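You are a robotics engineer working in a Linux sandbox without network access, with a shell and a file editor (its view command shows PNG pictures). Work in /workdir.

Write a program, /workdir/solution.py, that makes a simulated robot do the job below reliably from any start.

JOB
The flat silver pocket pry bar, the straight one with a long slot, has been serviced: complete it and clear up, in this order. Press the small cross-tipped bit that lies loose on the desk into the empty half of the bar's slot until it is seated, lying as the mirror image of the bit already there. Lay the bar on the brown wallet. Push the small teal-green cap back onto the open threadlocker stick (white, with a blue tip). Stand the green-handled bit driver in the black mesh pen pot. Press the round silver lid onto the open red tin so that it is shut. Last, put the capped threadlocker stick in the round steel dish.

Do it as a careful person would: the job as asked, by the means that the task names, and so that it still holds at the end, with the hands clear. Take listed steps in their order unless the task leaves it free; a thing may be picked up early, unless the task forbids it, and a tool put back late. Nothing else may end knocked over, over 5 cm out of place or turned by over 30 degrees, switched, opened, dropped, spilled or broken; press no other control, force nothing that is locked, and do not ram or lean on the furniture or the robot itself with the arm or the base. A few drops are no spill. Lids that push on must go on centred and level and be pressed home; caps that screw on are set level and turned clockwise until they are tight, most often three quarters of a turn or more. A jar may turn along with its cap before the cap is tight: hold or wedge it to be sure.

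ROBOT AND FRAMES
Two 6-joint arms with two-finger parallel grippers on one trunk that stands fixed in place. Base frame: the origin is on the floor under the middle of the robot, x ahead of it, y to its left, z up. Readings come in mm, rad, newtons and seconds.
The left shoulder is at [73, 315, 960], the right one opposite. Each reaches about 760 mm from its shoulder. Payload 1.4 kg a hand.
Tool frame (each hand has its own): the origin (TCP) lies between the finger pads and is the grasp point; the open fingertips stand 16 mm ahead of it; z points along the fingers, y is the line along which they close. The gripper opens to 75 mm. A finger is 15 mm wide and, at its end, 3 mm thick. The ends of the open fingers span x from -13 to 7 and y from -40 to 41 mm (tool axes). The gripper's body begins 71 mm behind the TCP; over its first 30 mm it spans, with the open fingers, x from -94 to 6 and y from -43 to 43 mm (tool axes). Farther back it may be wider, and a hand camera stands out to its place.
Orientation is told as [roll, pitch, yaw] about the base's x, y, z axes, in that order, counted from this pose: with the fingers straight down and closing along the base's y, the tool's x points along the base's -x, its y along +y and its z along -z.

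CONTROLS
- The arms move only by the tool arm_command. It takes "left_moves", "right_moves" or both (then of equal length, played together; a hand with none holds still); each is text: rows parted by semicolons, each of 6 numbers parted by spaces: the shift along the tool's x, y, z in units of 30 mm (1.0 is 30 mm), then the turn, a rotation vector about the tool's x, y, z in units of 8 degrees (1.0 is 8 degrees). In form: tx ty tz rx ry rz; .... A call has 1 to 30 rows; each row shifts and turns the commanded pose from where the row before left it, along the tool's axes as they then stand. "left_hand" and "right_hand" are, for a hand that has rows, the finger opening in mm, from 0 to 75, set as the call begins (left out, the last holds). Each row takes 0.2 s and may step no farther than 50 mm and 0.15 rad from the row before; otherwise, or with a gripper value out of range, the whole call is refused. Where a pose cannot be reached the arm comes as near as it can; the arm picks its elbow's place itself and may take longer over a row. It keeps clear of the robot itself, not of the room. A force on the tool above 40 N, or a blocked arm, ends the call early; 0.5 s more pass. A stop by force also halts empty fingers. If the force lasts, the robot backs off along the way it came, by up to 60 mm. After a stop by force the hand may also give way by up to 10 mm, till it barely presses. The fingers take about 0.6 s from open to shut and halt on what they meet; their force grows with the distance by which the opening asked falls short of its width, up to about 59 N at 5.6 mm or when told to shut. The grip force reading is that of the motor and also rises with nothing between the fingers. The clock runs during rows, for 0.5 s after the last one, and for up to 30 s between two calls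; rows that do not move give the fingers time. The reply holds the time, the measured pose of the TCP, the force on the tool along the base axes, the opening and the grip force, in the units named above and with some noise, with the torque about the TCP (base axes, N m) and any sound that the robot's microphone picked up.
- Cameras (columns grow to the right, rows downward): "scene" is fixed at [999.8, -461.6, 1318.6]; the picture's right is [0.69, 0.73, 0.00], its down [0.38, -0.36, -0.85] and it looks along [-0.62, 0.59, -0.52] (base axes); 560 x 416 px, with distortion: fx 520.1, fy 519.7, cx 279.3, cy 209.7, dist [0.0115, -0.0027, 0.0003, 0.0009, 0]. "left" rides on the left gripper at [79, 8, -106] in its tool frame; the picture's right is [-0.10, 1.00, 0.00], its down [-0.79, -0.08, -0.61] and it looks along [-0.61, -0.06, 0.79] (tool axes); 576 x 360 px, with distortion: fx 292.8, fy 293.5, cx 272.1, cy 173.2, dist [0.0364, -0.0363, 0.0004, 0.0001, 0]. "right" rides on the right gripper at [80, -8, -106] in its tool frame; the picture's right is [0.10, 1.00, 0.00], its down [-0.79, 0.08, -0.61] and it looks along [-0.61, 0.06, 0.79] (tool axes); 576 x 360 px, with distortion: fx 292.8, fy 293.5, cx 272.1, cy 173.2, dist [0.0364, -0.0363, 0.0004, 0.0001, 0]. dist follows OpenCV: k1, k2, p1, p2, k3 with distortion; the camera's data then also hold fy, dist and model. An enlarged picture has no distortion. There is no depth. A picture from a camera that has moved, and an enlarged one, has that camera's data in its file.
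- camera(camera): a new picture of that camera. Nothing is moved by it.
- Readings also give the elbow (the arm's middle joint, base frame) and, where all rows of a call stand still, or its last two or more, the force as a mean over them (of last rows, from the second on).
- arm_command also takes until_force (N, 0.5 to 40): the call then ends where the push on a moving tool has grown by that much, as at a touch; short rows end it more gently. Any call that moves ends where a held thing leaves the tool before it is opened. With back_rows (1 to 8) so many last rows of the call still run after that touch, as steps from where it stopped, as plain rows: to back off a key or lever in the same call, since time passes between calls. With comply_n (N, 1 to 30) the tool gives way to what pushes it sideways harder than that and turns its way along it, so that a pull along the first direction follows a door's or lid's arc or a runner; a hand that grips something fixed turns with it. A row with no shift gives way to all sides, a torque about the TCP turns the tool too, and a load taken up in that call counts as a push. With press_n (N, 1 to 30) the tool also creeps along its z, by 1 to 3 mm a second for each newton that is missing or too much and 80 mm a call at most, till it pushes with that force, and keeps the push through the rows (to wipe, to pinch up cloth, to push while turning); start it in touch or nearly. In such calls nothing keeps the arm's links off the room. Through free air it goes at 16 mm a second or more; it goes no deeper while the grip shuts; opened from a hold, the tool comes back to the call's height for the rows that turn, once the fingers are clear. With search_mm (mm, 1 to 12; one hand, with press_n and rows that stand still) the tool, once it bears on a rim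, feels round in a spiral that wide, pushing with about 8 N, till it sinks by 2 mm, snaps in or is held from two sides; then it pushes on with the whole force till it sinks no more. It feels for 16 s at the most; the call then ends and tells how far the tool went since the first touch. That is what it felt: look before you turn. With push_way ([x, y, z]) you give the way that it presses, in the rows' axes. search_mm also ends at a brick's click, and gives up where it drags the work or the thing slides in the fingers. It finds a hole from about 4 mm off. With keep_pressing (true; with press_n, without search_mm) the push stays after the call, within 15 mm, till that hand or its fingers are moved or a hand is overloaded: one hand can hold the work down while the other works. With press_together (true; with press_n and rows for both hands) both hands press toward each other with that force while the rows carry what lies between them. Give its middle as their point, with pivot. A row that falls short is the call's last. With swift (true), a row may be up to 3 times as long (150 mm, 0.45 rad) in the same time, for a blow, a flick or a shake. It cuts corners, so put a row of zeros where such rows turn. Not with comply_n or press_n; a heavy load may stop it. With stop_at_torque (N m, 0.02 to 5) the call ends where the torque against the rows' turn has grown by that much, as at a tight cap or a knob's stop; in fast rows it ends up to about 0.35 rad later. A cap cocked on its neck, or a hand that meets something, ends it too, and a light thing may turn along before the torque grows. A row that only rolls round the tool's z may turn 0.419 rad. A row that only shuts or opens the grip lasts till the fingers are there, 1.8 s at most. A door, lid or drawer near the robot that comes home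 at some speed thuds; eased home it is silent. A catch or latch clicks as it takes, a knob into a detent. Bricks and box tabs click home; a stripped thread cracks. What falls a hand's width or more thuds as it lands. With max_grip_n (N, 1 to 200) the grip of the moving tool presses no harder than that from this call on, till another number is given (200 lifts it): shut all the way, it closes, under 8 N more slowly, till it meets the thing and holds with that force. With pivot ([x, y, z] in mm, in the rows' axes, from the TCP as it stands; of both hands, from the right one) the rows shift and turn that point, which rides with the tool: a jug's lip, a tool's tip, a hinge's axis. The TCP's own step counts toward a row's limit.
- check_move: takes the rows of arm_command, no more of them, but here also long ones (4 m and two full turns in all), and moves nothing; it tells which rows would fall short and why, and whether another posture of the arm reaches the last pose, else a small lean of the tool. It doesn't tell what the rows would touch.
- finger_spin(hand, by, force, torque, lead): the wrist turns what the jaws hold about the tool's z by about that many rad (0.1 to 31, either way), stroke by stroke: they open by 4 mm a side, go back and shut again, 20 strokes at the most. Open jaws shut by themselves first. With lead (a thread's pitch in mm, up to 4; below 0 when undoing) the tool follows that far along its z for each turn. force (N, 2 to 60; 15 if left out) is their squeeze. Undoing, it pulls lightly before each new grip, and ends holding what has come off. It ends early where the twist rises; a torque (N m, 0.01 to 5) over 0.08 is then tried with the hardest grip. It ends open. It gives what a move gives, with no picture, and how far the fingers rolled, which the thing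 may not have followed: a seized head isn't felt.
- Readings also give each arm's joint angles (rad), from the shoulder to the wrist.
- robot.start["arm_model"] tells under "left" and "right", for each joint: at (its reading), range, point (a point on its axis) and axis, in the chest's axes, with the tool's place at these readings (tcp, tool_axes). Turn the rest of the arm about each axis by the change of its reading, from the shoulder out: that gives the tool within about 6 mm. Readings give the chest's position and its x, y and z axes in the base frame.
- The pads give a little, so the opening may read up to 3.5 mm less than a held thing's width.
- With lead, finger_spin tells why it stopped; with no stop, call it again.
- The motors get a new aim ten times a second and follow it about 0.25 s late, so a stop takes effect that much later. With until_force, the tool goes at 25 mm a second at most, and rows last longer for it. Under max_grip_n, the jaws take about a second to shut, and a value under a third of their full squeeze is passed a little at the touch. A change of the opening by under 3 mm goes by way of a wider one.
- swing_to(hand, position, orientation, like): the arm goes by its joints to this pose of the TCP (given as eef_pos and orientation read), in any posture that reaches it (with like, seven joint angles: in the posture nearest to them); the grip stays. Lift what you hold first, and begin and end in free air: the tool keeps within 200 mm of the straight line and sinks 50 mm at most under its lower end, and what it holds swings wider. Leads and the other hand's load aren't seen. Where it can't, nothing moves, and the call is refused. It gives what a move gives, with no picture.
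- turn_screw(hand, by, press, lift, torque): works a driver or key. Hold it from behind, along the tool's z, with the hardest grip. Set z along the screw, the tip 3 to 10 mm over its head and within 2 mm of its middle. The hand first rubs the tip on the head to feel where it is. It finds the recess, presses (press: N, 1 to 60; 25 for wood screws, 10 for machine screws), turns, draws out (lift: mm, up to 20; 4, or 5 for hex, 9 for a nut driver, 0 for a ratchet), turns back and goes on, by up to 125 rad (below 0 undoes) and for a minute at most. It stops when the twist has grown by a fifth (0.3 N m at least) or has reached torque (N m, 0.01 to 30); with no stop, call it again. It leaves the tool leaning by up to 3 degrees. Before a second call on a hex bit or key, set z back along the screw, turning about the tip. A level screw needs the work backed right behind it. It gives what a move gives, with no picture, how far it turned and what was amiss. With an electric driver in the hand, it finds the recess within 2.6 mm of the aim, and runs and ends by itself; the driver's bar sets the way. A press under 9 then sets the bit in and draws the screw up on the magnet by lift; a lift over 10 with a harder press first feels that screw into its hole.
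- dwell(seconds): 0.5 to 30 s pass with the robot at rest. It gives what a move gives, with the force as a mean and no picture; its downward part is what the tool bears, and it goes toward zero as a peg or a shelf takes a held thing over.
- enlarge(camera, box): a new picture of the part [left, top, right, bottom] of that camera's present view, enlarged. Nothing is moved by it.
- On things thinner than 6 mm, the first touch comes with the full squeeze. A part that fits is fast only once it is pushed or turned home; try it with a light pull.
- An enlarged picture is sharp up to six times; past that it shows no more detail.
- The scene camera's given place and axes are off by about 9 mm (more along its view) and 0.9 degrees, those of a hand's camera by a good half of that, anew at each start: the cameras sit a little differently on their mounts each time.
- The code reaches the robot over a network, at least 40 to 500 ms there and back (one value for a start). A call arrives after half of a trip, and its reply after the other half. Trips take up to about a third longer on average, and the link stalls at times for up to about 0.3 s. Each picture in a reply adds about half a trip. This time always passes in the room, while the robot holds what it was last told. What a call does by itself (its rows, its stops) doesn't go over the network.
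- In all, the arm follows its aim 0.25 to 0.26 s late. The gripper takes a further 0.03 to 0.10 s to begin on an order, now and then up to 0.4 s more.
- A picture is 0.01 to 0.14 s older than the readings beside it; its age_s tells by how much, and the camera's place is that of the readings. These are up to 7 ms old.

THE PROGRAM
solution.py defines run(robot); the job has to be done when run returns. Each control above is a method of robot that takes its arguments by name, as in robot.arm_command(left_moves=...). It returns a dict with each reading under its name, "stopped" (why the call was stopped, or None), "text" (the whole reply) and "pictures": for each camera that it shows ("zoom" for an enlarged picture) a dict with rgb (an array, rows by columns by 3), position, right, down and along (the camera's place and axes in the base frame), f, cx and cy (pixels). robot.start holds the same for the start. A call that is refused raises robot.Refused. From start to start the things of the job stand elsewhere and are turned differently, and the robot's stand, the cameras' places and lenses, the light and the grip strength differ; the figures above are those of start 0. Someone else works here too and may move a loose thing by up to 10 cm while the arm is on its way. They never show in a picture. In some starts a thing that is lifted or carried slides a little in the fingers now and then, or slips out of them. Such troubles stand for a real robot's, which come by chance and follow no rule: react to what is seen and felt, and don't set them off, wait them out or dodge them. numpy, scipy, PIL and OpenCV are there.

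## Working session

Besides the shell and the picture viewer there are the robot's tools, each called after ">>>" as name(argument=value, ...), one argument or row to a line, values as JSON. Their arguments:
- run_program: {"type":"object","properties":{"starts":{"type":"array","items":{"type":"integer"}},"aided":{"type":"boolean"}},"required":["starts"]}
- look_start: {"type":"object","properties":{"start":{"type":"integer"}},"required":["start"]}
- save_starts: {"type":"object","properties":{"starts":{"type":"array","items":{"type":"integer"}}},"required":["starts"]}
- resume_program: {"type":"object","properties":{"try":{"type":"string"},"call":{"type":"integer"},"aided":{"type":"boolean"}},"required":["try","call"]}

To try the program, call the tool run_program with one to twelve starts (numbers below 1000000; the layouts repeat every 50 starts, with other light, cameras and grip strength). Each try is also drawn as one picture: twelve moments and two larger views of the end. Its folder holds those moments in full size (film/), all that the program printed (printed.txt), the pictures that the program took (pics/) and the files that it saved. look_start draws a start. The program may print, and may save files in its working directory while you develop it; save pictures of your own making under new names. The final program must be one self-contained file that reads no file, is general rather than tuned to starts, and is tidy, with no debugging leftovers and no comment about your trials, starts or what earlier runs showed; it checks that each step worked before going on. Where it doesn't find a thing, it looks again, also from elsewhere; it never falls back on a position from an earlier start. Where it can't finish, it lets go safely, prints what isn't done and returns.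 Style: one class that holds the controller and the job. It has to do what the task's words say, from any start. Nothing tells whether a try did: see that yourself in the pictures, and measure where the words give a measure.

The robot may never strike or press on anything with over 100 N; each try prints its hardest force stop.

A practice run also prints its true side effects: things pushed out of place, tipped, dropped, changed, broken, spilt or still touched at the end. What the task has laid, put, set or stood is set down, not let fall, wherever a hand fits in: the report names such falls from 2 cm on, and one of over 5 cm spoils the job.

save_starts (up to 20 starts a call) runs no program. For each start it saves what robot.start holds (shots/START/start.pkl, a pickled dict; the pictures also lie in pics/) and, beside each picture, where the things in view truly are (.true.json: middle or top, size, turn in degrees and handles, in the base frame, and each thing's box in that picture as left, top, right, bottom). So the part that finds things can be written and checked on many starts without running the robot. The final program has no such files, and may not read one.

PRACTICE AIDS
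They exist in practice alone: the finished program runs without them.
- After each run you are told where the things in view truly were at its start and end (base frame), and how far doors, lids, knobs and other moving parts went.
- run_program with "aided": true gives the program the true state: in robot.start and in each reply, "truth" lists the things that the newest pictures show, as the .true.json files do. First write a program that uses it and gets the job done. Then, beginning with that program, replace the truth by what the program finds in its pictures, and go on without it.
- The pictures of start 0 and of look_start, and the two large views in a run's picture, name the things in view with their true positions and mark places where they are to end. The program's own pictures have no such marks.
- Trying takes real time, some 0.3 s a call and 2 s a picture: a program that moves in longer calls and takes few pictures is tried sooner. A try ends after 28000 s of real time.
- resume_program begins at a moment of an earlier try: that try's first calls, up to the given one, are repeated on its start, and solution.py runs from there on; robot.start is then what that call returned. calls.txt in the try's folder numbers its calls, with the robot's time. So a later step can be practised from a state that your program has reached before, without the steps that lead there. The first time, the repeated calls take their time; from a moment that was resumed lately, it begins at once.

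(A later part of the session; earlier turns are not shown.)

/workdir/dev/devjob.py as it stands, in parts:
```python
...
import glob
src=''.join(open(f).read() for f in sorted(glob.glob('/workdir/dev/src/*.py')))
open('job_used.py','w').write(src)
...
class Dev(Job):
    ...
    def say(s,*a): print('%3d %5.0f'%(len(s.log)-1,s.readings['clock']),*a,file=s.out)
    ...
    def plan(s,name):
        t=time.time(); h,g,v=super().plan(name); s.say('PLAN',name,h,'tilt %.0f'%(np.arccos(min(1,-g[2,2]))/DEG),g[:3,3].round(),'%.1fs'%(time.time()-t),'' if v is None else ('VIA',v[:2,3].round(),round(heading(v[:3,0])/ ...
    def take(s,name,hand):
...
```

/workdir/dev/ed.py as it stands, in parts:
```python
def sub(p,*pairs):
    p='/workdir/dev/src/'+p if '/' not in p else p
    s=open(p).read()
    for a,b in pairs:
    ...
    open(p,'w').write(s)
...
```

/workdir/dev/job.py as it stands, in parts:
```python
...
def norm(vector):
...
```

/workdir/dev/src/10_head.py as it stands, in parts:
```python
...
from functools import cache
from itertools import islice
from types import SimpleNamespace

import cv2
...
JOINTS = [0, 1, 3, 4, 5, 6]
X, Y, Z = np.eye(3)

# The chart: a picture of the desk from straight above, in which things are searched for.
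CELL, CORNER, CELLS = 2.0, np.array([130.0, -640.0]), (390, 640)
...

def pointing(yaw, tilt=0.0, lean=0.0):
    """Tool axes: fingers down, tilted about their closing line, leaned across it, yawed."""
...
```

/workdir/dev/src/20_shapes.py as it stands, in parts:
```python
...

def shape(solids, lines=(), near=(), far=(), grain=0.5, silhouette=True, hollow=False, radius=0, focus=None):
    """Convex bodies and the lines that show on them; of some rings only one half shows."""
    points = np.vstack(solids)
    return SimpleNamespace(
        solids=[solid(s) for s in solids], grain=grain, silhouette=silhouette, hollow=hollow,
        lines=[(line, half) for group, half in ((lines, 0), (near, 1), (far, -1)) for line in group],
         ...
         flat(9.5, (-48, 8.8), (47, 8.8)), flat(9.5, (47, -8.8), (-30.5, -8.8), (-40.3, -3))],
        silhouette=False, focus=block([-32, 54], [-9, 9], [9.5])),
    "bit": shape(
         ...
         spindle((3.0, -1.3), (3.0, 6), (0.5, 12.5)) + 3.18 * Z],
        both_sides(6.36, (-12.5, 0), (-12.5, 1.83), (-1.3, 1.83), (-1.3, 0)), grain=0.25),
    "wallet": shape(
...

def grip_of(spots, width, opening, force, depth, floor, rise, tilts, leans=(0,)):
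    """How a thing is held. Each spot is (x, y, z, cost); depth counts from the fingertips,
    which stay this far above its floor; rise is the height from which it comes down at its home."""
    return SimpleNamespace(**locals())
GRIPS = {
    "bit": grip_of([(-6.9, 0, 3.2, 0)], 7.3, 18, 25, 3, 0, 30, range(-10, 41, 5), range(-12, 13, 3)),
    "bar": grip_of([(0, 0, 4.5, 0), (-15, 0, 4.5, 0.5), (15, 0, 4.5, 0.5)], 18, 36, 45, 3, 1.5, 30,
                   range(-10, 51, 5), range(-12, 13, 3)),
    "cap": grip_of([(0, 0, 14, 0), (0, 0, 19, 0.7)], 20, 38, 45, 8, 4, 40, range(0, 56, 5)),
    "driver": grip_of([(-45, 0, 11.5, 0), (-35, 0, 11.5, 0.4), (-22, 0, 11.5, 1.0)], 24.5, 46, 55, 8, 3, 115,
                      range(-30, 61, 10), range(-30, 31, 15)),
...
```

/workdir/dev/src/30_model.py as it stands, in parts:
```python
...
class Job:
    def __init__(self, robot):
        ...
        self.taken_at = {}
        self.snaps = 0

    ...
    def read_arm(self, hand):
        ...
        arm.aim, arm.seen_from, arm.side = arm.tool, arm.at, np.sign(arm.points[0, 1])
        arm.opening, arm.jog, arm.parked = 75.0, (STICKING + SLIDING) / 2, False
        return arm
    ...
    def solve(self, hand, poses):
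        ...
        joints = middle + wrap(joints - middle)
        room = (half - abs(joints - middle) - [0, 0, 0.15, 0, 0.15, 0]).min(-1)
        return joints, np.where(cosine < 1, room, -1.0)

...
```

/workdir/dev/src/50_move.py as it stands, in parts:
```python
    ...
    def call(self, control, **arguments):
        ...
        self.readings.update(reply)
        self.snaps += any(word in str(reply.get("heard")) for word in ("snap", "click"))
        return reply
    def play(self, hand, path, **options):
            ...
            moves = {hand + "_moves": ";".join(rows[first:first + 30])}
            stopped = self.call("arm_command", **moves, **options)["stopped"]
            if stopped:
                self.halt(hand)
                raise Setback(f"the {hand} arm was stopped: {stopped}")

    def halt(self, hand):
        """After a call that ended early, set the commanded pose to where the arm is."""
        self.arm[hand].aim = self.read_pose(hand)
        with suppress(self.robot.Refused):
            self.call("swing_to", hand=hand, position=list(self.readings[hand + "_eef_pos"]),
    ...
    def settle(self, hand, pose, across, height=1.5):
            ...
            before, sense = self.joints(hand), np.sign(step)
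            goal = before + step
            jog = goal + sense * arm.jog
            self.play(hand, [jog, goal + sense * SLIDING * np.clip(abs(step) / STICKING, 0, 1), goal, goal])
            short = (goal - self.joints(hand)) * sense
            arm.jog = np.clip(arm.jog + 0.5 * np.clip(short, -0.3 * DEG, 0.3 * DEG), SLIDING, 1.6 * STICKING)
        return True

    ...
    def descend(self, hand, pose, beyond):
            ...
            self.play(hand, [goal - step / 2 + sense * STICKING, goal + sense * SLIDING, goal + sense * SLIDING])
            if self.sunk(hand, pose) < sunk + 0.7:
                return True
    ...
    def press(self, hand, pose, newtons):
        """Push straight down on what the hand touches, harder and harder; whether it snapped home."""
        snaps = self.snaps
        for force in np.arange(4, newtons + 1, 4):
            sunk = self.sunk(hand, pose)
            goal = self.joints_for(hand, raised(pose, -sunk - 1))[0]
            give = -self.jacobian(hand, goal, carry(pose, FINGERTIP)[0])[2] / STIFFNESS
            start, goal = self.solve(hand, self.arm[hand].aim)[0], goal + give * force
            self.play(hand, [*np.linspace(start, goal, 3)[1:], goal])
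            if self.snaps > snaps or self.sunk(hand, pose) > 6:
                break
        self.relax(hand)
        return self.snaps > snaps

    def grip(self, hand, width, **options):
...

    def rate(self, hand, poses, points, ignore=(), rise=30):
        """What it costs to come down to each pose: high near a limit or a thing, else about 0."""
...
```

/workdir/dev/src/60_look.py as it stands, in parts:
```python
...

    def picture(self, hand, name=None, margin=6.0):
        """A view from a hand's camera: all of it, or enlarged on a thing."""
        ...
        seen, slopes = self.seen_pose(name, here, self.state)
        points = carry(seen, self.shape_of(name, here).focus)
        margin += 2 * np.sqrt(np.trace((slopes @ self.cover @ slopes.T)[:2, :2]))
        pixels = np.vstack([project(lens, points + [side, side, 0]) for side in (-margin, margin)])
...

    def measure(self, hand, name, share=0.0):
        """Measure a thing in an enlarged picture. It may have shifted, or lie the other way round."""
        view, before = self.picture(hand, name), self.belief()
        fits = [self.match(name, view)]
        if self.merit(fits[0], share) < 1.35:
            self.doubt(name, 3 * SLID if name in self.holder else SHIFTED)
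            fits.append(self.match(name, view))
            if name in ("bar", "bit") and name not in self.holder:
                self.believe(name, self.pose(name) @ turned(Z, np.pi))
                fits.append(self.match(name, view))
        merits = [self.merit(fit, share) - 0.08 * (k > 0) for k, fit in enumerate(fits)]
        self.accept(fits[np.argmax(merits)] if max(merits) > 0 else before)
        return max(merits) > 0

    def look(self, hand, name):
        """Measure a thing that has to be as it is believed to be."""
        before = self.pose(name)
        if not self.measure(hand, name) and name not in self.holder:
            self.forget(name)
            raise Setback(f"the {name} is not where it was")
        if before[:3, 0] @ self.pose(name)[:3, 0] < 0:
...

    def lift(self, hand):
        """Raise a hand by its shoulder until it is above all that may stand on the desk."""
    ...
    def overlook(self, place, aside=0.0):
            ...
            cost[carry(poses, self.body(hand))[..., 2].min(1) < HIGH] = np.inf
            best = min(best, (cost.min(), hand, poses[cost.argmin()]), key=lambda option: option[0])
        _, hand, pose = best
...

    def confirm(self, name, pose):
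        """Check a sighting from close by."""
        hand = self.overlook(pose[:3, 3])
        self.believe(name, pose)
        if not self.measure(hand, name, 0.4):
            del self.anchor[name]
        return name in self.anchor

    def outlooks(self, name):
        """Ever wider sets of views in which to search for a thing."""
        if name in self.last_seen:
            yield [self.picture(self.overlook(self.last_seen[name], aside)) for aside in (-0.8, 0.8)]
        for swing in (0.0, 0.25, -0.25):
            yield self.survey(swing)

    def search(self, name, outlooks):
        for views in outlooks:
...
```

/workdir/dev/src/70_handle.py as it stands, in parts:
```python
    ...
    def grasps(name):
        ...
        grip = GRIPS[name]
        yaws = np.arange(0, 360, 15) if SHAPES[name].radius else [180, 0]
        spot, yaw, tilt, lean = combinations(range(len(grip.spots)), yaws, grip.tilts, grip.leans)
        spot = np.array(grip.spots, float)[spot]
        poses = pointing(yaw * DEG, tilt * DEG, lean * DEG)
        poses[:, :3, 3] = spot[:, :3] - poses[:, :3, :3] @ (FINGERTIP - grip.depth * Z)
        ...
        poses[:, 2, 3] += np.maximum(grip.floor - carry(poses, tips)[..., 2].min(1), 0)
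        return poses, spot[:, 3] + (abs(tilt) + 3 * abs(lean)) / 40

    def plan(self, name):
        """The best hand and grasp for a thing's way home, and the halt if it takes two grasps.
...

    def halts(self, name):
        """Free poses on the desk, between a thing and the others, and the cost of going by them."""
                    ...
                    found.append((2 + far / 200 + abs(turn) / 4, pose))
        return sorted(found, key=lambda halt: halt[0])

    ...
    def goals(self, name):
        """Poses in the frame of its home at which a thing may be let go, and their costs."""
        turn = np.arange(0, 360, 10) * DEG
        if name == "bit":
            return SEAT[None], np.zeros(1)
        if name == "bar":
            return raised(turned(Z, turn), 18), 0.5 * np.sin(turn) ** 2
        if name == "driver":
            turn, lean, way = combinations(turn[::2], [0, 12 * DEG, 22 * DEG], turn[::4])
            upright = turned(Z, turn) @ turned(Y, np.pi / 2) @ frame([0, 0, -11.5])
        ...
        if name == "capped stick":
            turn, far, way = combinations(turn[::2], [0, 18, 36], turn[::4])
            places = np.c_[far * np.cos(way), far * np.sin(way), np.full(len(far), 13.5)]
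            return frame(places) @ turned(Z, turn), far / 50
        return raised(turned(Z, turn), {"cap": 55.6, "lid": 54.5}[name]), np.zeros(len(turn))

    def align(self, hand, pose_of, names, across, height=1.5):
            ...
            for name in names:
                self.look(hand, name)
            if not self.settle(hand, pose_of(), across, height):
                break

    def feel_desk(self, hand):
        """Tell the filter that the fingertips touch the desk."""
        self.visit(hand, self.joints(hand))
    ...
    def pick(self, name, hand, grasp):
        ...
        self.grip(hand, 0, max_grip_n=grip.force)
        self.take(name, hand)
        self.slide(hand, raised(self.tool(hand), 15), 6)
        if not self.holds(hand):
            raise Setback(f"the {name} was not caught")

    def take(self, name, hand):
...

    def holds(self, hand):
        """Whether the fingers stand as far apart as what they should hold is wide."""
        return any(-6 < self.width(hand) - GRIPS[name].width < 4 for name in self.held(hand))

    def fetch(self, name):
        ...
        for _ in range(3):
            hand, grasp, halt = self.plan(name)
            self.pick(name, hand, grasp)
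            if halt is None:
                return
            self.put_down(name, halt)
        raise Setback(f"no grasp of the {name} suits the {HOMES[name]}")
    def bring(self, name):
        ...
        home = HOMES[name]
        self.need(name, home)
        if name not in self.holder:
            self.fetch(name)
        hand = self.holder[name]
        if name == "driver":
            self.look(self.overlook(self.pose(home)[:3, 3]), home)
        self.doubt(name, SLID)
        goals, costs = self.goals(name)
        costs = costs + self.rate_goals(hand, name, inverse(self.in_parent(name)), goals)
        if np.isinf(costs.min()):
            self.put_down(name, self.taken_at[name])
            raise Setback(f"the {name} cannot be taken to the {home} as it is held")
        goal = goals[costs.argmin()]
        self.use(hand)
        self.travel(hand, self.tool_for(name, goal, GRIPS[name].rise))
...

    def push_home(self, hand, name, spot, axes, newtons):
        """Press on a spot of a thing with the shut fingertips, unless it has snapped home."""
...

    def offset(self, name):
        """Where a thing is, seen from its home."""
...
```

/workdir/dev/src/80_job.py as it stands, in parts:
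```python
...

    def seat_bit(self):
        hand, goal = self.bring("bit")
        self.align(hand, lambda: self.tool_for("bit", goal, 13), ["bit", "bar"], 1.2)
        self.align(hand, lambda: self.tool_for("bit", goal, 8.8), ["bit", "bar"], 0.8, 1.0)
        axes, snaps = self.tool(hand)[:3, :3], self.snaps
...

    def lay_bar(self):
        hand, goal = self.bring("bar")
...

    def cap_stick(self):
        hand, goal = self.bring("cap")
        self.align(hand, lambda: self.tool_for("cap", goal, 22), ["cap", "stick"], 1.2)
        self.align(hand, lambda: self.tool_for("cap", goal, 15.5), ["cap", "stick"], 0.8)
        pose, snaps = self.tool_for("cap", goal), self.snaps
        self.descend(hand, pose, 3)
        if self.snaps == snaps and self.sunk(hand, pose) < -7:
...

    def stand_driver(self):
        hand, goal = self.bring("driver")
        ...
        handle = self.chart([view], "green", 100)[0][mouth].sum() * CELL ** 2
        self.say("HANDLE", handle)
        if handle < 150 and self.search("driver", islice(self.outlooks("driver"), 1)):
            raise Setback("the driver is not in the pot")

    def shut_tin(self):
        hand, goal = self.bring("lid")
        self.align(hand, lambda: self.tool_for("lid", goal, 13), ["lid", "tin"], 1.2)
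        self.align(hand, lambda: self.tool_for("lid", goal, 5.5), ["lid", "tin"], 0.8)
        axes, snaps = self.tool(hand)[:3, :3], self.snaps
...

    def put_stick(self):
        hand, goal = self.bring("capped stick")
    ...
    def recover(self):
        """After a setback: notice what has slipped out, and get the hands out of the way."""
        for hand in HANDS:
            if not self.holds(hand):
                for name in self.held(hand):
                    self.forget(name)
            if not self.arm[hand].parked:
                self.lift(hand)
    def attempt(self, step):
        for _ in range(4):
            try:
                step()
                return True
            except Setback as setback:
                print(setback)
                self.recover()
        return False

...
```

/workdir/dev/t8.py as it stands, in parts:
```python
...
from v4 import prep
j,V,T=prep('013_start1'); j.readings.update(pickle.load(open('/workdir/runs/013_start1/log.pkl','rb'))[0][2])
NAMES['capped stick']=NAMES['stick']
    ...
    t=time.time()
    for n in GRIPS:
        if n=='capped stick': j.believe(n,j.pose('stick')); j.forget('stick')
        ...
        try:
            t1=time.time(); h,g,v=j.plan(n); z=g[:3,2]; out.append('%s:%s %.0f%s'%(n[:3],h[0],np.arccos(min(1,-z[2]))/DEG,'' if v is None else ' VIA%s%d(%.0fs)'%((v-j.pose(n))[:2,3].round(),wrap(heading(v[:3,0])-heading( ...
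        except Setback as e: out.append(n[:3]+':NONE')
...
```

View /workdir/view/m.png

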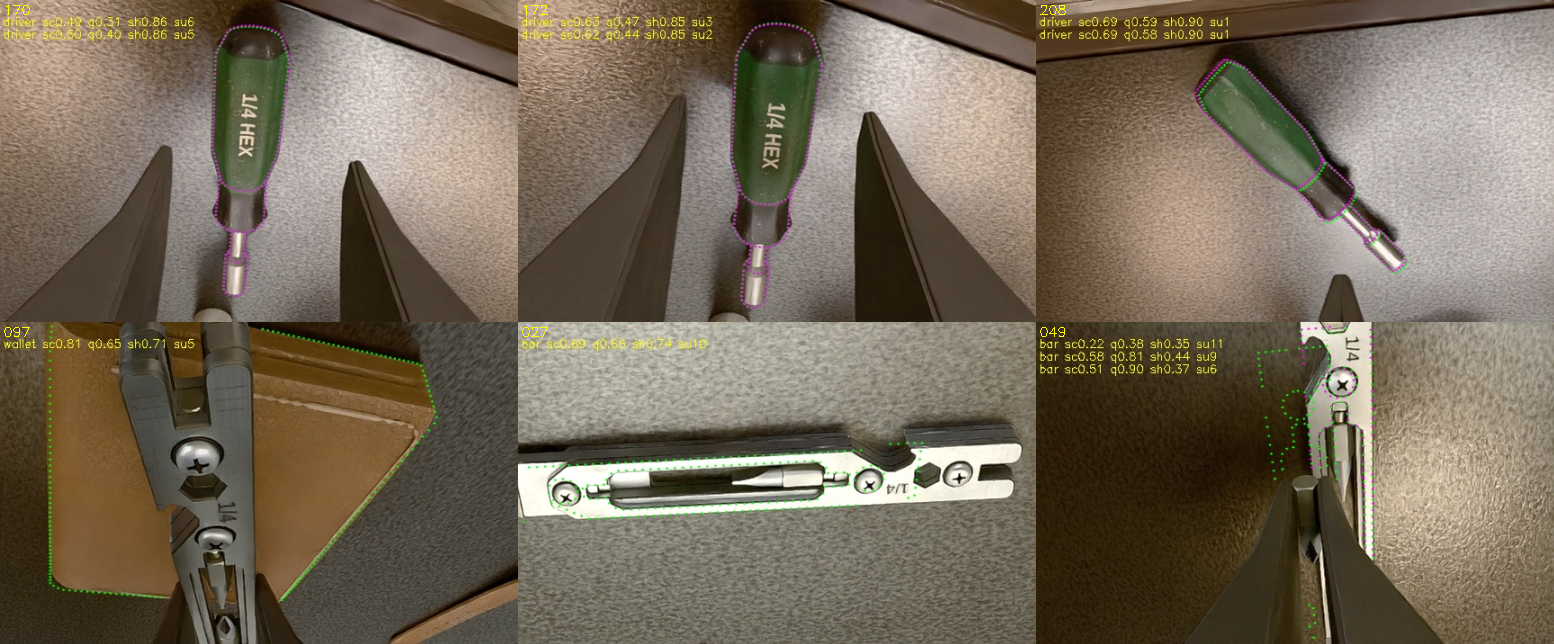

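```bash
cd /workdir/dev
python - <<'E'
from ed import *
sub('50_move.py',
('''            stopped = self.call("arm_command", **moves, **options)["stopped"]
''','''            try:
                stopped = self.call("arm_command", **moves, **options)["stopped"]
            except self.robot.Refused as refusal:
                stopped = refusal
'''),
('''        """After a call that ended early, set the commanded pose to where the arm is."""
        self.arm[hand].aim = self.read_pose(hand)
''','''        """After a call that ended early, both arms are commanded to where they are."""
        for either, arm in self.arm.items():
            arm.aim = self.read_pose(either)
'''),
('''            goal = before + step
            jog = goal + sense * arm.jog
''','''            goal, way = before + step, ((step > 0).astype(int), range(6))
            jog = goal + sense * arm.jog[way]
'''),
('''            arm.jog = np.clip(arm.jog + 0.5 * np.clip(short, -0.3 * DEG, 0.3 * DEG), SLIDING, 1.6 * STICKING)
''','''            arm.jog[way] = np.clip(arm.jog[way] + np.clip(short, -0.3 * DEG, 0.3 * DEG) / 2, SLIDING / 2, 3 * STICKING)
'''))
sub('30_model.py',('75.0, (STICKING + SLIDING) / 2, False','75.0, np.tile(STICKING + SLIDING, (2, 1)) / 2, False'))
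cut('60_look.py','    def measure(','    def lift(','''    def measure(self, hand, name, share=0.0):
        """Measure a thing in an enlarged picture; if it fits badly, it may have shifted."""
        view, before = self.picture(hand, name), self.belief()
        fit = self.match(name, view)
        if self.merit(fit, share) < 1.35:
            self.doubt(name, 3 * SLID if name in self.holder else SHIFTED)
            shifted = self.match(name, view)
            if self.merit(shifted, share) > max(self.merit(fit, share) + 0.1, SHAPES[name].sure):
                fit = shifted
        self.accept(fit if self.merit(fit, share) else before)
        return self.merit(fit, share) > 0

    def look(self, hand, name):
        """Measure a thing that has to be about where it is believed to be."""
        if not self.measure(hand, name):
            if name not in self.holder:
                self.forget(name)
            raise Setback(f"the {name} is not where it was")

''')
cut('60_look.py','    def confirm(','    def outlooks(','''    def confirm(self, name, pose):
        """Check a sighting from close by, and which way round a long thing lies."""
        hand = self.overlook(pose[:3, 3])
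        self.believe(name, pose)
        view, fits = self.picture(hand, name, whole=True), []
        for turn in (0, np.pi) if name in ("bar", "bit", "driver") else (0,):
            self.believe(name, pose @ turned(Z, turn))
            fits.append(self.match(name, view))
        fit = max(fits, key=lambda fit: self.merit(fit, 0.4))
        if self.merit(fit, 0.4) > SHAPES[name].sure:
            self.accept(fit)
        else:
            del self.anchor[name]
        return name in self.anchor

''')
sub('60_look.py',('def picture(self, hand, name=None, margin=6.0):','def picture(self, hand, name=None, whole=False):'),
('''        points = carry(seen, self.shape_of(name, here).focus)
        margin += 2 *''','''        form = self.shape_of(name, here)
        points = carry(seen, form.points if whole else form.focus)
        margin = 6 + 2 *'''))
sub('20_shapes.py',
('''def shape(solids, lines=(), near=(), far=(), grain=0.5, silhouette=True, hollow=False, radius=0, focus=None):
    """Convex bodies and the lines that show on them; of some rings only one half shows."""''',
'''def shape(solids, lines=(), near=(), far=(), grain=0.5, silhouette=True, hollow=False, radius=0, focus=None, sure=0.9):
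    """Convex bodies and the lines that show on them; of some rings only one half shows.

    The grain is how true to life they are (mm); a fit of more merit than sure is no mishap.
    """'''),
('silhouette=silhouette, hollow=hollow,','silhouette=silhouette, hollow=hollow, sure=sure,'),
('[-9, 9], [9.5])),','[-9, 9], [9.5]), sure=1.1),'),
('grain=0.25),','grain=0.25, sure=1.1),'),
('''def grip_of(spots, width, opening, force, depth, floor, rise, tilts, leans=(0,)):''','''def grip_of(spots, width, opening, force, depth, floor, rise, tilts, leans=(0,), ease=40):'''),
('''which stay this far above its floor; rise is the height from which it comes down at its home."""''','''which stay this far above its floor; rise is the height from which it comes down at its home;
    a tilt of ease degrees costs 1."""'''),
('range(-10, 41, 5), range(-12, 13, 3)),','range(-10, 31, 5), range(-12, 13, 3), ease=12),'),
('''    "driver": grip_of(''','''    "stick": grip_of([(0, 0, 42, 0)], 20, 38, 45, 8, 4, 30, range(0, 71, 5)),
    "driver": grip_of('''))
sub('70_handle.py',('(abs(tilt) + 3 * abs(lean)) / 40','(tilt ** 2 + 9 * lean ** 2) / grip.ease ** 2'))
cut('70_handle.py','    def plan(','    def halts(','''    def taking(self, name, pose):
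        """For each hand and grasp, the cost of taking a thing up from this pose or of leaving it there.

        An arm wavers most along its reach, so the fingers had better close across it.
        """
        grip, ignore = GRIPS[name], [name, "bar"] if name == "bit" else [name]
        grasps, costs = self.grasps(name)
        poses, play = pose @ grasps, grip.opening - grip.width
        return np.array([costs + self.rate(hand, poses, hand_points(grip.opening), ignore)
                         + 20 / play * abs(np.cos(heading(poses[:, :3, 1]) - heading(pose[:3, 3] - arm.points[0])))
                         for hand, arm in self.arm.items()])

    def plan(self, name):
        """What to pick up so as to bring a thing home, with which hand and grasp, and the halt at
        which to leave it: the thing, or its home, may first have to be set in a handier place."""
        home, grasps, start = HOMES[name], self.grasps(name)[0], self.belief()
        goals, goal_costs = self.goals(name)

        @cache
        def placing(hand, grasp, _home_pose):
            return np.min(goal_costs + self.rate_goals(HANDS[hand], name, grasps[grasp], goals))

        def homeward(limit):
            cost, best = self.taking(name, self.pose(name)), (limit, None)
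            for choice in zip(*np.unravel_index(np.argsort(cost, None)[:200], cost.shape)):
                if cost[choice] >= best[0]:
                    break
                best = min(best, (cost[choice] + placing(*choice, self.pose(home).tobytes()), choice), key=FIRST)
            return best

        least, choice = homeward(np.inf)
        best = name, choice, None
        for mover in (name, home) if home in GRIPS else (name,):
            here = self.taking(mover, self.pose(mover))
            for detour, pose in self.halts(mover):
                if detour + here.min() + 2 < least:
                    first = detour + here + self.taking(mover, pose)
                    self.believe(mover, pose)
                    second, onward = homeward(least - first.min()) if first.min() < least else (0, None)
                    self.accept(start)
                    if onward:
                        least, best = first.min() + second, (mover, divmod(first.argmin(), first.shape[1]), pose)
                        if second < 3.5:
                            break
        mover, choice, halt = best
        if choice is None:
            raise Setback(f"no hand can take the {name} to the {home}")
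        return mover, HANDS[choice[0]], self.grasps(mover)[0][choice[1]], halt

''')
sub('70_handle.py',('''            hand, grasp, halt = self.plan(name)
            self.pick(name, hand, grasp)
            if halt is None:
                return
            self.put_down(name, halt)''','''            mover, hand, grasp, halt = self.plan(name)
            self.pick(mover, hand, grasp)
            if halt is None:
                return
            self.put_down(mover, halt)'''))
sub('10_head.py',('from itertools import islice\n','from itertools import islice\nfrom operator import itemgetter\n'),('X, Y, Z = np.eye(3)\n','X, Y, Z = np.eye(3)\nFIRST = itemgetter(0)\n'))
import glob
for f in glob.glob('src/*.py'):
    s=open(f).read(); open(f,'w').write(s.replace('key=lambda option: option[0]','key=FIRST').replace('key=lambda halt: halt[0]','key=FIRST'))
s=open('t8.py').read()
s=s.replace("h,g,v=j.plan(n)","m,h,g,v=j.plan(n)").replace("' VIA%s%d(%.0fs)'%((v-j.pose(n))[:2,3].round(),wrap(heading(v[:3,0])-heading(j.pose(n)[:3,0]))/DEG,time.time()-t1)))","' VIA %s%s%d(%.0fs)'%(m,(v-j.pose(m))[:2,3].round(),wrap(heading(v[:3,0])-heading(j.pose(m)[:3,0]))/DEG,time.time()-t1)))\n            if v is not None and m!=n: j.believe(m,v); m,h,g,v=j.plan(n); out.append('then %s %.0f %s'%(h[0],np.arccos(min(1,-g[2,2]))/DEG,v is None))").replace("for n in GRIPS:","for n in HOMES:")
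open('t8.py','w').write(s)
E
(timeout 560 python t8.py $(seq 0 19) > /tmp/a.txt & timeout 560 python t8.py $(seq 20 39) > /tmp/b.txt; wait); cat /tmp/a.txt /tmp/b.txt | sed 's/  */ /g'
```

```text
0 bit:l 10 bar:l 10 dri:l 20 lid:l 15 cap:l 45 3.6s
1 bit:l 0 bar:l 15 cap:r 15 dri:r 0 lid:l 10 cap:r 20 VIA capped stick[63. 30.]0(23s) 25.6s
2 bit:l 9 bar:l 10 cap:l 15 dri:r 10 lid:l 20 cap:r 30 16.1s
3 bit:l 0 bar:l 10 cap:r 25 dri:l 20 VIA driver[29. -9.]-45(3s) lid:l 5 cap:l 45 5.8s
4 bit:l 5 bar:l 10 cap:r 45 dri:r 10 VIA driver[ 28. -10.]-90(4s) cap:l 50 5.7s
5 bit:l 0 bar:l 5 cap:r 15 dri:r 15 lid:r 10 cap:l 35 5.5s
6 bit:l 6 bar:l 8 dri:r 10 lid:l 0 cap:r 20 3.1s
7 bit:l 9 bar:l 10 cap:r 0 dri:r 20 lid:l 0 cap:r 35 21.1s
8 bit:l 5 bar:l 10 cap:r 20 dri:r 10 lid:r 5 cap:l 15 VIA capped stick[70. 8.]0(24s) 26.5s
9 bit:l 0 bar:l 25 cap:r 25 dri:r 20 VIA driver[ 7. 29.]44(3s) lid:l 15 cap:r 10 VIA capped stick[ 17. -25.]0(17s) 22.7s
10 bit:l 0 bar:l 5 cap:r 20 dri:r 10 lid:l 5 cap:l 35 5.1s
11 bit:l 0 bar:l 20 cap:r 20 dri:r 10 lid:l 0 cap:l 50 5.0s
12 bit:l 5 bar:l 30 cap:r 35 dri:r 10 VIA driver[14. 27.]45(2s) lid:l 10 cap:l 50 5.2s
13 bit:l 10 bar:l 15 cap:l 45 dri:r 30 VIA driver[29. -9.]45(3s) lid:l 10 cap:l 55 5.6s
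14 bit:l 0 bar:l 10 cap:l 35 dri:r 20 VIA driver[-29. 9.]-90(4s) lid:r 15 cap:l 40 7.5s
15 bit:l 0 bar:l 10 cap:r 20 dri:r 0 lid:r 10 cap:l 50 4.0s
16 bit:l 0 bar:l 30 cap:r 30 dri:r 15 cap:r 10 VIA capped stick[ 19. -23.]0(1s) 3.6s
17 bit:l 0 bar:l 25 cap:r 25 dri:r 0 VIA driver[30. -5.]-45(4s) lid:r 5 cap:l 50 7.0s
18 bit:l 0 bar:l 5 cap:r 10 dri:r 15 lid:l 10 cap:l 30 5.1s
19 bit:l 0 bar:l 3 cap:r 25 dri:r 0 lid:r 5 cap:r 20 VIA capped stick[99. 68.]0(31s) 34.9s
20 bit:l 15 bar:l 12 cap:r 20 dri:r 15 lid:l 15 cap:r 5 VIA capped stick[ 97. -71.]0(36s) 40.1s
21 bit:l 0 bar:l 5 cap:r 20 dri:r 10 lid:r 20 cap:r 10 VIA capped stick[ 23. -19.]0(2s) 5.5s
22 bit:l 0 bar:l 6 cap:r 30 dri:r 0 lid:l 0 cap:r 25 4.7s
23 bit:l 10 bar:l 5 cap:r 25 dri:l 30 cap:l 35 8.0s
24 bit:l 0 bar:l 15 cap:r 35 dri:r 10 VIA driver[-3. 30.]-45(2s) lid:r 15 cap:l 45 5.5s
25 bit:l 5 bar:l 10 cap:l 40 dri:l 10 cap:l 55 3.6s
26 bit:l 5 bar:l 10 cap:r 20 dri:r 10 lid:l 10 cap:r 55 4.2s
27 bit:l 5 bar:l 15 cap:r 35 dri:r 20 lid:l 10 cap:r 20 VIA capped stick[110. 48.]0(24s) 26.3s
28 bit:l 0 bar:l 10 cap:r 25 dri:r 0 lid:r 10 cap:l 35 10.4s
29 bit:l 0 bar:l 10 cap:r 15 dri:r 10 VIA driver[-18. 24.]0(4s) lid:r 10 cap:r 50 7.3s
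30 bit:l 0 bar:l 15 cap:r 20 dri:r 10 VIA driver[11. 28.]45(3s) lid:r 10 cap:l 55 5.8s
31 bit:l 0 bar:l 10 cap:r 0 dri:r 0 VIA driver[ 5. 30.]-45(3s) lid:l 10 cap:r 45 5.6s
32 bit:l 0 bar:l 15 cap:r 25 dri:r 10 lid:l 20 cap:r 10 VIA capped stick[ 123. -145.]0(22s) 25.1s
33 bit:l 5 bar:l 5 cap:r 15 dri:r 10 VIA driver[ 2. 30.]90(3s) lid:l 0 cap:l 30 6.4s
34 bit:l 20 bar:l 20 cap:NONE dri:r 10 lid:l 15 cap:l 55 10.5s
35 bit:l 0 bar:l 15 cap:r 25 dri:r 10 lid:r 15 cap:r 50 4.0s
36 bit:l 0 bar:l 20 cap:r 35 dri:r 10 cap:l 45 3.4s
37 bit:l 10 bar:l 15 cap:r 45 dri:r 20 lid:l 0 cap:l 50 3.2s
38 bit:l 10 bar:l 30 cap:r 40 dri:r 0 VIA driver[13. 27.]45(3s) lid:l 10 cap:l 55 5.2s
39 bit:l 5 bar:l 10 cap:r 25 dri:r 10 lid:l 10 cap:l 55 4.3s
```

```bash
cd /workdir/dev && python - <<'E'
from ed import *
sub('70_handle.py',
('spot, yaw, tilt, lean = combinations(range(len(grip.spots)), yaws,','yaw, spot, tilt, lean = combinations(yaws, range(len(grip.spots)),'),
('yaws = np.arange(0, 360, 15) if SHAPES[name].radius else [180, 0]','yaws = AROUND if SHAPES[name].radius else [np.pi, 0]'),
('pointing(yaw * DEG, tilt','pointing(yaw, tilt'),
('''        goals, goal_costs = self.goals(name)

        @cache
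''','''        goals, goal_costs = self.goals(name)
        kinds = len(grasps) // (len(AROUND) if SHAPES[name].radius else 1)

        @cache
'''),
('''for choice in zip(*np.unravel_index(np.argsort(cost, None)[:200], cost.shape)):
                if cost[choice] >= best[0]:
                    break
                best = min(best, (cost[choice] + placing(*choice, self.pose(home).tobytes()), choice), key=FIRST)''',
'''for hand, grasp in zip(*np.unravel_index(np.argsort(cost, None), cost.shape)):
                if cost[hand, grasp] >= best[0]:
                    break
                total = cost[hand, grasp] + placing(hand, grasp % kinds, self.pose(home).tobytes())
                best = min(best, (total, (hand, grasp)), key=FIRST)'''),
('''        turn = np.arange(0, 360, 10) * DEG
''',''),
('raised(turned(Z, turn), 18), 0.5 * np.sin(turn) ** 2','raised(turned(Z, AROUND), 18), 0.5 * np.sin(AROUND) ** 2'),
('combinations(turn[::2], [0, 12 * DEG, 22 * DEG], turn[::4])','combinations(AROUND, [0, 12 * DEG, 22 * DEG], AROUND[::3])'),
('combinations(turn[::2], [0, 18, 36], turn[::4])','combinations(AROUND, [0, 18, 36], AROUND[::3])'),
('raised(turned(Z, turn), {"cap": 55.6, "lid": 54.5}[name]), np.zeros(len(turn))','raised(turned(Z, AROUND), {"cap": 55.6, "lid": 54.5}[name]), np.zeros(len(AROUND))'))
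sub('10_head.py',('FIRST = itemgetter(0)\n','AROUND = np.arange(0, 360, 15) * DEG\nFIRST = itemgetter(0)\n'))
E
cat > t10.py <<'E'
from off import *
import time
from v4 import prep
j,V,T=prep(sys.argv[1]); j.readings.update(pickle.load(open(f'/workdir/runs/{sys.argv[1]}/log.pkl','rb'))[0][2])
def setup(s):
    T=truth(s); j.anchor={}
    for n in NAMES:
        if NAMES[n] in T: j.believe(n,true_pose(T,n))
def table(n,pose=None):
    c=j.taking(n,j.pose(n) if pose is None else pose); g=j.grasps(n)[0]
    for k in np.argsort(c,None)[:3]:
        h,i=divmod(k,c.shape[1]); P=(j.pose(n) if pose is None else pose)@g[i]
        print('  ',n,HANDS[h],'%.1f'%c[h,i],'tilt %.0f lean %.0f'%(np.arcsin(g[i][2,0])/DEG,np.arcsin(g[i][2,1])/DEG),'room %.2f'%j.joints_for(HANDS[h],P)[1],(j.joints_for(HANDS[h],P)[0]/DEG).round())
for s in (2,7,20):
    setup(s); print(s); table('bar'); table('bit',j.pose('bar')@SEAT)
setup(34); print(34); table('cap'); j.forget('stick'); table('cap')
for h in HANDS:
  for tilt in range(40,70,5):
    P=frame(j.pose('cap')[:3,3]+[0,0,22])@pointing(heading(j.pose('cap')[:3,3]-j.arm[h].points[0]),tilt*DEG)@frame(-(FINGERTIP-8*Z))
    print(h,tilt,j.joints_for(h,P)[1].round(2),(j.joints_for(h,P)[0]/DEG).round(),(carry(P,HOUSING)[:,2].min()-DESK).round())
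print(j.arm['left'].limits/DEG)
E
python t10.py 013_start34
```

```text
2
   bar left 1.9 tilt 0 lean -9 room 0.48 [ 0. 70. 40. 60. 90. 88.]
   bar left 1.9 tilt -5 lean -9 room 0.48 [ 2. 69. 40. 61. 95. 90.]
   bar left 1.9 tilt 5 lean -9 room 0.47 [-1. 71. 38. 61. 84. 87.]
   bit left 7.2 tilt 0 lean -9 room 0.46 [ 4. 70. 40. 60. 90. 92.]
   bit left 7.4 tilt -5 lean -9 room 0.43 [ 5. 70. 39. 62. 96. 93.]
   bit left 7.4 tilt 5 lean -9 room 0.49 [ 2. 70. 40. 60. 85. 90.]
7
   bar left 1.9 tilt 0 lean -9 room 0.42 [ 6. 70. 39. 61. 91. 94.]
   bar left 1.9 tilt 5 lean -9 room 0.45 [ 4. 70. 40. 60. 85. 92.]
   bar left 1.9 tilt -5 lean -9 room 0.39 [ 8. 71. 37. 63. 96. 95.]
   bit left 7.3 tilt 0 lean -9 room 0.37 [ 9. 72. 36. 62. 91. 97.]
   bit left 7.4 tilt 5 lean -9 room 0.40 [ 7. 71. 38. 60. 86. 95.]
   bit left 7.5 tilt -5 lean -9 room 0.34 [11. 73. 32. 66. 96. 99.]
20
   bar left 1.1 tilt -5 lean 0 room 0.70 [  4.  51.  77.  48.  87. -42.]
   bar left 1.1 tilt 0 lean 0 room 0.58 [  6.  55.  70.  55.  90. -41.]
   bar left 1.1 tilt -10 lean 0 room 0.81 [  3.  47.  83.  42.  83. -44.]
   bit left 1.6 tilt 0 lean 0 room 0.47 [  8.  61.  57.  61.  90. -39.]
   bit left 1.8 tilt -5 lean 0 room 0.61 [  7.  56.  66.  53.  87. -40.]
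   bit left 1.9 tilt 5 lean 0 room 0.31 [  9.  67.  46.  70.  93. -38.]
34
   cap left inf tilt 0 lean 0 room -1.00 [ 28.  84.  14.  81.  90. -17.]
   cap left inf tilt -5 lean 0 room -1.00 [ 28.  84.  14.  76.  89. -17.]
   cap left inf tilt -10 lean 0 room -1.00 [ 28.  84.  14.  72.  87. -17.]
   cap left inf tilt 0 lean 0 room -1.00 [ 28.  84.  14.  81.  90. -17.]
   cap left inf tilt -5 lean 0 room -1.00 [ 28.  84.  14.  76.  89. -17.]
   cap left inf tilt -10 lean 0 room -1.00 [ 28.  84.  14.  72.  87. -17.]
left 40 -1.0 [27. 85. 14. 40. 90. -0.] 36.0
left 45 -1.0 [27. 86. 14. 34. 90. -0.] 24.0
left 50 -1.0 [27. 87. 14. 27. 90. -0.] 12.0
left 55 0.45 [27. 78. 37.  9. 90. -0.] -1.0
left 60 0.68 [27. 73. 50. -4. 90. -0.] -15.0
left 65 0.81 [ 27.  71.  58. -16.  90.  -0.] -28.0
right 40 -1.0 [24. 85. 14. 40. 90.  0.] 36.0
right 45 -1.0 [24. 86. 14. 34. 90.  0.] 24.0
right 50 0.48 [24. 75. 38. 15. 90.  0.] 12.0
right 55 0.72 [24. 70. 52.  1. 90.  0.] -1.0
right 60 0.88 [ 24.  68.  61. -10.  90.   0.] -15.0
right 65 0.89 [ 24.  67.  68. -21.  90.   0.] -28.0
[[-148.  173.]
 [ -88.  118.]
 [   2.  175.]
 [ -88.   88.]
 [   2.  178.]
 [-118.  118.]]
```

```bash
cd /workdir/dev && python - <<'E'
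from ed import *
sub('70_handle.py',('9 * lean ** 2','16 * lean ** 2'))
sub('30_model.py',('''        room = (half - abs(joints - middle) - [0, 0, 0.15, 0, 0.15, 0]).min(-1)
        return joints, np.where(cosine < 1, room, -1.0)''','''        room = (half - abs(joints - middle) - [0, 0, 0.15, 0, 0.15, 0]).min(-1)
        return joints, np.minimum(room, (abs(upper) + abs(fore) - abs(span)) / 150)'''))
sub('50_move.py',('rise=30):','rise=15):'))
sub('20_shapes.py',('[(0, 0, 14, 0), (0, 0, 19, 0.7)], 20, 38, 45, 8, 4, 40, range(0, 56, 5))','[(0, 0, 14, 0), (0, 0, 18, 0.7), (0, 0, 22, 2)], 20, 38, 45, 8, 4, 40, range(0, 58, 3))'))
E
sed -i "s/prep('013_start1')/prep(os.environ.get('RUN','013_start1'))/; s/^import time/import time,os/" t8.py
(timeout 560 python t8.py $(seq 0 19) > /tmp/a.txt & timeout 560 python t8.py $(seq 20 39) > /tmp/b.txt; wait); cat /tmp/a.txt /tmp/b.txt | sed 's/  */ /g; s/capped //'
```

```text
0 bit:l 10 bar:l 5 dri:r 0 VIA driver[10. 28.]-45(3s) lid:l 15 cap:l 45 5.4s
1 bit:l 0 bar:l 20 cap:r 18 dri:r 0 lid:l 15 cap:r 65 22.1s
2 bit:l 17 VIA bar[-30. -2.]-90(14s) then l 10 True bar:l 20 cap:l 18 dri:r 10 lid:l 20 cap:r 35 18.4s
3 bit:l 0 bar:l 5 cap:r 30 dri:l 10 VIA driver[ 34. 115.]0(6s) lid:l 5 cap:l 50 8.8s
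4 bit:l 10 bar:l 6 cap:r 45 dri:r 15 cap:l 50 7.3s
5 bit:l 0 bar:l 5 cap:r 15 dri:r 10 lid:r 15 cap:l 40 5.2s
6 bit:l 6 bar:l 12 dri:r 10 lid:l 0 cap:r 25 15.3s
7 bit:l 13 VIA bar[-70. -6.]-134(21s) then l 0 True bar:l 20 cap:r 0 dri:r 10 lid:l 0 cap:r 35 26.0s
8 bit:l 5 bar:l 15 cap:r 24 dri:r 10 lid:l 5 cap:l 55 3.6s
9 bit:l 0 bar:l 25 cap:r 24 dri:r 20 VIA driver[ 7. 29.]44(3s) lid:l 15 cap:r 55 6.4s
10 bit:l 0 bar:l 5 cap:r 24 dri:r 10 lid:l 5 cap:l 40 4.6s
11 bit:l 0 bar:l 25 cap:r 24 dri:r 10 lid:l 0 cap:l 50 4.8s
12 bit:l 5 bar:l 35 cap:r 33 dri:r 10 VIA driver[14. 27.]45(2s) lid:l 5 cap:l 55 5.7s
13 bit:l 15 bar:l 20 cap:l 45 dri:r 20 VIA driver[ 18. -24.]45(4s) lid:l 10 cap:l 55 6.2s
14 bit:l 0 bar:l 3 cap:l 39 dri:r 20 VIA driver[ 9. 29.]-90(4s) lid:l 15 cap:l 45 7.4s
15 bit:l 0 bar:l 10 cap:r 24 dri:r 0 lid:r 15 cap:l 50 3.4s
16 bit:l 0 bar:l 35 cap:r 30 dri:r 15 cap:l 55 3.9s
17 bit:l 0 bar:l 30 cap:r 27 dri:r 10 VIA driver[ 8. 29.]90(5s) lid:l 10 cap:l 50 8.5s
18 bit:l 0 bar:l 5 cap:r 12 dri:r 15 lid:l 10 cap:l 35 12.1s
19 bit:l 0 bar:l 6 cap:r 24 dri:r 10 lid:r 10 cap:l 55 4.3s
20 bit:l 15 bar:l 30 cap:r 24 dri:r 0 lid:l 15 cap:l 55 5.2s
21 bit:l 0 bar:l 5 cap:r 24 dri:r 10 lid:l 15 cap:l 50 4.1s
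22 bit:l 5 bar:l 25 cap:r 30 dri:r 0 lid:l 0 cap:r 30 5.3s
23 bit:l 10 bar:l 5 cap:r 27 dri:l 30 cap:l 45 9.2s
24 bit:l 5 bar:l 20 cap:r 36 dri:r 10 VIA driver[-3. 30.]-45(2s) lid:l 5 cap:l 55 5.4s
25 bit:l 5 bar:l 15 cap:l 42 dri:l 10 cap:l 55 4.4s
26 bit:l 5 bar:l 15 cap:r 24 dri:r 10 lid:l 15 cap:r 55 4.0s
27 bit:l 5 bar:l 20 cap:r 33 dri:r 20 lid:l 15 cap:r 65 21.5s
28 bit:l 0 bar:l 15 cap:r 27 dri:r 0 lid:l 10 cap:l 40 9.8s
29 bit:l 0 bar:l 0 cap:r 21 dri:r 10 VIA driver[-18. 24.]0(4s) lid:l 15 cap:r 55 7.3s
30 bit:l 5 bar:l 20 cap:r 27 dri:r 10 VIA driver[11. 28.]45(3s) lid:l 15 cap:l 55 5.7s
31 bit:l 0 bar:l 15 cap:r 0 dri:r 0 VIA driver[ 5. 30.]-45(3s) lid:l 10 cap:r 45 6.1s
32 bit:l 5 bar:l 20 cap:r 24 dri:r 10 lid:l 20 cap:r 55 4.3s
33 bit:l 5 bar:l 5 cap:r 15 dri:r 0 VIA driver[-13. 27.]90(4s) lid:l 0 cap:l 35 7.5s
34 bit:l 20 bar:l 25 cap:r 54 dri:r 10 lid:l 15 cap:l 55 14.7s
35 bit:l 0 bar:l 20 cap:r 24 dri:r 10 lid:r 20 cap:r 55 4.3s
36 bit:l 5 bar:l 25 cap:r 39 dri:r 10 cap:l 50 3.7s
37 bit:l 15 bar:l 20 cap:r 45 dri:r 20 lid:l 5 cap:l 50 3.0s
38 bit:l 10 bar:l 35 cap:r 39 dri:r 10 VIA driver[13. 27.]45(3s) lid:l 15 cap:l 55 5.9s
39 bit:l 5 bar:l 10 cap:r 24 dri:r 10 lid:l 15 cap:l 55 4.3s
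```

```bash
cd /workdir/dev && python - <<'E'
from ed import *
sub('30_model.py',('self.snaps = 0','self.snapped = False'))
sub('50_move.py',('self.snaps += any(','self.snapped |= any('),
('''harder and harder; whether it snapped home."""
        snaps = self.snaps
''','''harder and harder, until it snaps home."""
'''),
('''        for force in np.arange(4, newtons + 1, 4):
            sunk = self.sunk(hand, pose)
''','''        for force in np.arange(4, newtons + 1, 4):
            sunk = self.sunk(hand, pose)
            if self.snapped or sunk > 6:
                break
'''),
('''            if self.snaps > snaps or self.sunk(hand, pose) > 6:
                break
        self.relax(hand)
        return self.snaps > snaps
''','''        self.relax(hand)
'''),
('''            if self.sunk(hand, pose) < sunk + 0.7:''','''            if self.snapped or self.sunk(hand, pose) < sunk + 0.7:'''))
sub('70_handle.py',
('''            if not self.settle(hand, pose_of(), across, height):
                break
''','''            if not self.settle(hand, pose_of(), across, height):
                return
        if norm(change_from(self.tool(hand), pose_of())[:2]) > 3 * across:
            raise Setback(f"the {hand} arm does not settle")
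'''),
('''        self.take(name, hand)
        self.slide(hand, raised(self.tool(hand), 15), 6)
        if not self.holds(hand):
            raise Setback(f"the {name} was not caught")
''','''        if not self.spans(hand, name):
            self.grip(hand, grip.opening)
            self.doubt(name, SHIFTED)
            raise Setback(f"the {name} was not caught")
        self.take(name, hand)
        self.slide(hand, raised(self.tool(hand), 15), 6)
        if not self.spans(hand, name):
            raise Setback(f"the {name} has slipped out")
'''),
('''    def holds(self, hand):
        """Whether the fingers stand as far apart as what they should hold is wide."""
        return any(-6 < self.width(hand) - GRIPS[name].width < 4 for name in self.held(hand))
''','''    def spans(self, hand, name):
        """Whether the fingers stand as far apart as a thing is wide."""
        return -4.5 < self.width(hand) - GRIPS[name].width < 3
'''),
('''        self.need(name, home)
        if name not in self.holder:
            self.fetch(name)
        hand = self.holder[name]
        if name == "driver":
            self.look(self.overlook(self.pose(home)[:3, 3]), home)
        self.doubt(name, SLID)
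        goals, costs = self.goals(name)
        costs = costs + self.rate_goals(hand, name, inverse(self.in_parent(name)), goals)
        if np.isinf(costs.min()):
''','''        for other in set(self.holder) - {name}:
            self.put_down(other, self.taken_at[other])
        self.need(name, home)
        if name not in self.holder:
            self.fetch(name)
        hand = self.holder[name]
        self.doubt(name, SLID)
        known = self.measure(hand, name)
        if name == "driver":
            self.look(self.overlook(self.pose(home)[:3, 3]), home)
        goals, costs = self.goals(name)
        costs = costs + self.rate_goals(hand, name, inverse(self.in_parent(name)), goals)
        if np.isinf(costs.min()) or not known:
'''),
('''        self.look(hand, name)
        if name != "driver":
''','''        self.doubt(name, SLID)
        self.look(hand, name)
        if name != "driver":
'''),
('''        self.look(hand, name)
        self.set_down(name, place @ inverse(self.in_parent(name)), SHAPES[name].top + 10)
        self.believe(name, place)
''','''        self.measure(hand, name)
        self.set_down(name, place @ inverse(self.in_parent(name)), SHAPES[name].top + 25)
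        self.believe(name, place)
        self.look(hand, name)
'''))
cut('70_handle.py','    def push_home(','    def offset(','''    def push_home(self, hand, name, goal, axes):
        """Press on a thing with the shut fingertips until it snaps home; if it sits badly, rub it over."""
        joint = JOINS[name]
        for spot in joint.spots:
            pose, seat = (frame(carry(where, spot)[0] - axes @ FINGERTIP, axes)
                          for where in (self.pose(name), self.pose(HOMES[name]) @ goal))
            self.grip(hand, 0)
            self.travel(hand, raised(pose, 12))
            self.settle(hand, raised(pose, 4), 0.9)
            self.descend(hand, pose, 8)
            if not self.snapped and norm((seat - pose)[:2, 3]) > 1.5:
                seat[2, 3] = self.tool(hand)[2, 3] - 1
                self.settle(hand, seat, 0.9, 3)
            self.press(hand, seat, joint.newtons)
            self.slide(hand, raised(self.tool(hand), 25), 8)
            if self.snapped:
                return
            self.grip(hand, 40)
            self.doubt(name, PLACED)
            self.look(hand, HOMES[name])
            self.measure(hand, name)
        raise Setback(f"the {name} did not snap home")

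    def join(self, name):
        """Bring a thing to its home, set it on and press it until it is heard to snap in."""
        joint = JOINS[name]
        if not self.snapped:
            hand, goal = self.bring(name)
            for height, across in zip(joint.heights, (1.2, 0.8)):
                self.align(hand, lambda: self.tool_for(name, goal, height), [name, HOMES[name]], across, 1.2)
            pose = self.tool_for(name, goal)
            if name != "bit":
                self.descend(hand, pose, 3)
            if name == "cap":
                if not self.snapped and self.sunk(hand, pose) < -7:
                    raise Setback("the cap caught on the stick's tip")
                self.press(hand, pose, joint.newtons)
        if name in self.holder:
            self.release(name, joint.opening, joint.clear)
        if not self.snapped:
            self.believe(name, self.pose(HOMES[name]) @ raised(goal, joint.proud), PLACED)
            self.push_home(hand, name, goal, pose[:3, :3])
        self.forget(name)

''')
cut('80_job.py','    def seat_bit(','    def lay_bar(','''    def seat_bit(self):
        self.join("bit")

''')
cut('80_job.py','    def cap_stick(','    def stand_driver(','''    def cap_stick(self):
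        self.join("cap")
        self.believe("capped stick", self.pose("stick"), LYING / 2)
        self.forget("stick")

''')
cut('80_job.py','    def shut_tin(','    def put_stick(','''    def shut_tin(self):
        self.join("lid")

''')
sub('80_job.py',('''        for hand in HANDS:
            if not self.holds(hand):
                for name in self.held(hand):
                    self.forget(name)
''','''        for hand in HANDS:
            for name in self.held(hand):
                if not self.spans(hand, name):
                    self.forget(name)
'''),
('''        for _ in range(4):
            try:
                step()
                return True
            except Setback as setback:
                print(setback)
                self.recover()
''','''        self.snapped = False
        for _ in range(7):
            try:
                step()
                return True
            except Setback as setback:
                print(setback)
                with suppress(Setback):
                    self.recover()
'''),
('''        self.say("HANDLE", handle)
''',''),
('''            self.put_down(name, self.taken_at[name])
        for hand in HANDS:
            self.park(hand)
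''','''            with suppress(Setback):
                self.put_down(name, self.taken_at[name])
        for hand in HANDS:
            with suppress(Setback):
                self.park(hand)
'''))
open('src/20_shapes.py','a').write('''

def join_of(heights, opening, clear, proud, spots, newtons):
    """How a thing is snapped onto its home: the heights at which it is lined up, the opening and
    the rise that free the fingers, how proud it then stands, and where and how hard to press it."""
    return SimpleNamespace(**locals())


JOINS = {
    "bit": join_of((13, 8.8), 12, 20, 4.5, np.array([(-6, 0, 6.4), (-4, 0, 6.4), (-8, 0, 6.4), (2, 0, 6.4)]), 24),
    "cap": join_of((22, 15.5), 38, 45, 2, np.array([24 * Z] * 2), 28),
    "lid": join_of((13, 5.5), 75, 25, 0, np.array([1.5 * Z] * 3), 36),
}
''')
s=open('devjob.py').read()
s=s.replace("h,g,v=super().plan(name); s.say('PLAN',name,h,","m,h,g,v=super().plan(name); s.say('PLAN',m,h,").replace("return h,g,v","return m,h,g,v")
open('devjob.py','w').write(s)
E
python build.py; python -c "import job"; cp stub.py ../solution.py; tail -5 src/20_shapes.py; head -3 src/30_model.py
```

```text
JOINS = {
    "bit": join_of((13, 8.8), 12, 20, 4.5, np.array([(-6, 0, 6.4), (-4, 0, 6.4), (-8, 0, 6.4), (2, 0, 6.4)]), 24),
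    "cap": join_of((22, 15.5), 38, 45, 2, np.array([24 * Z] * 2), 28),
    "lid": join_of((13, 5.5), 75, 25, 0, np.array([1.5 * Z] * 3), 36),
}
# The state of the filter. For each arm: offsets and gravity flex of the joints, the pose of
# its foot and of its camera, and a small error that belongs to the present posture alone. Then
# come the pose of each thing, and the "glance": the error of a single fit to a single picture.
```

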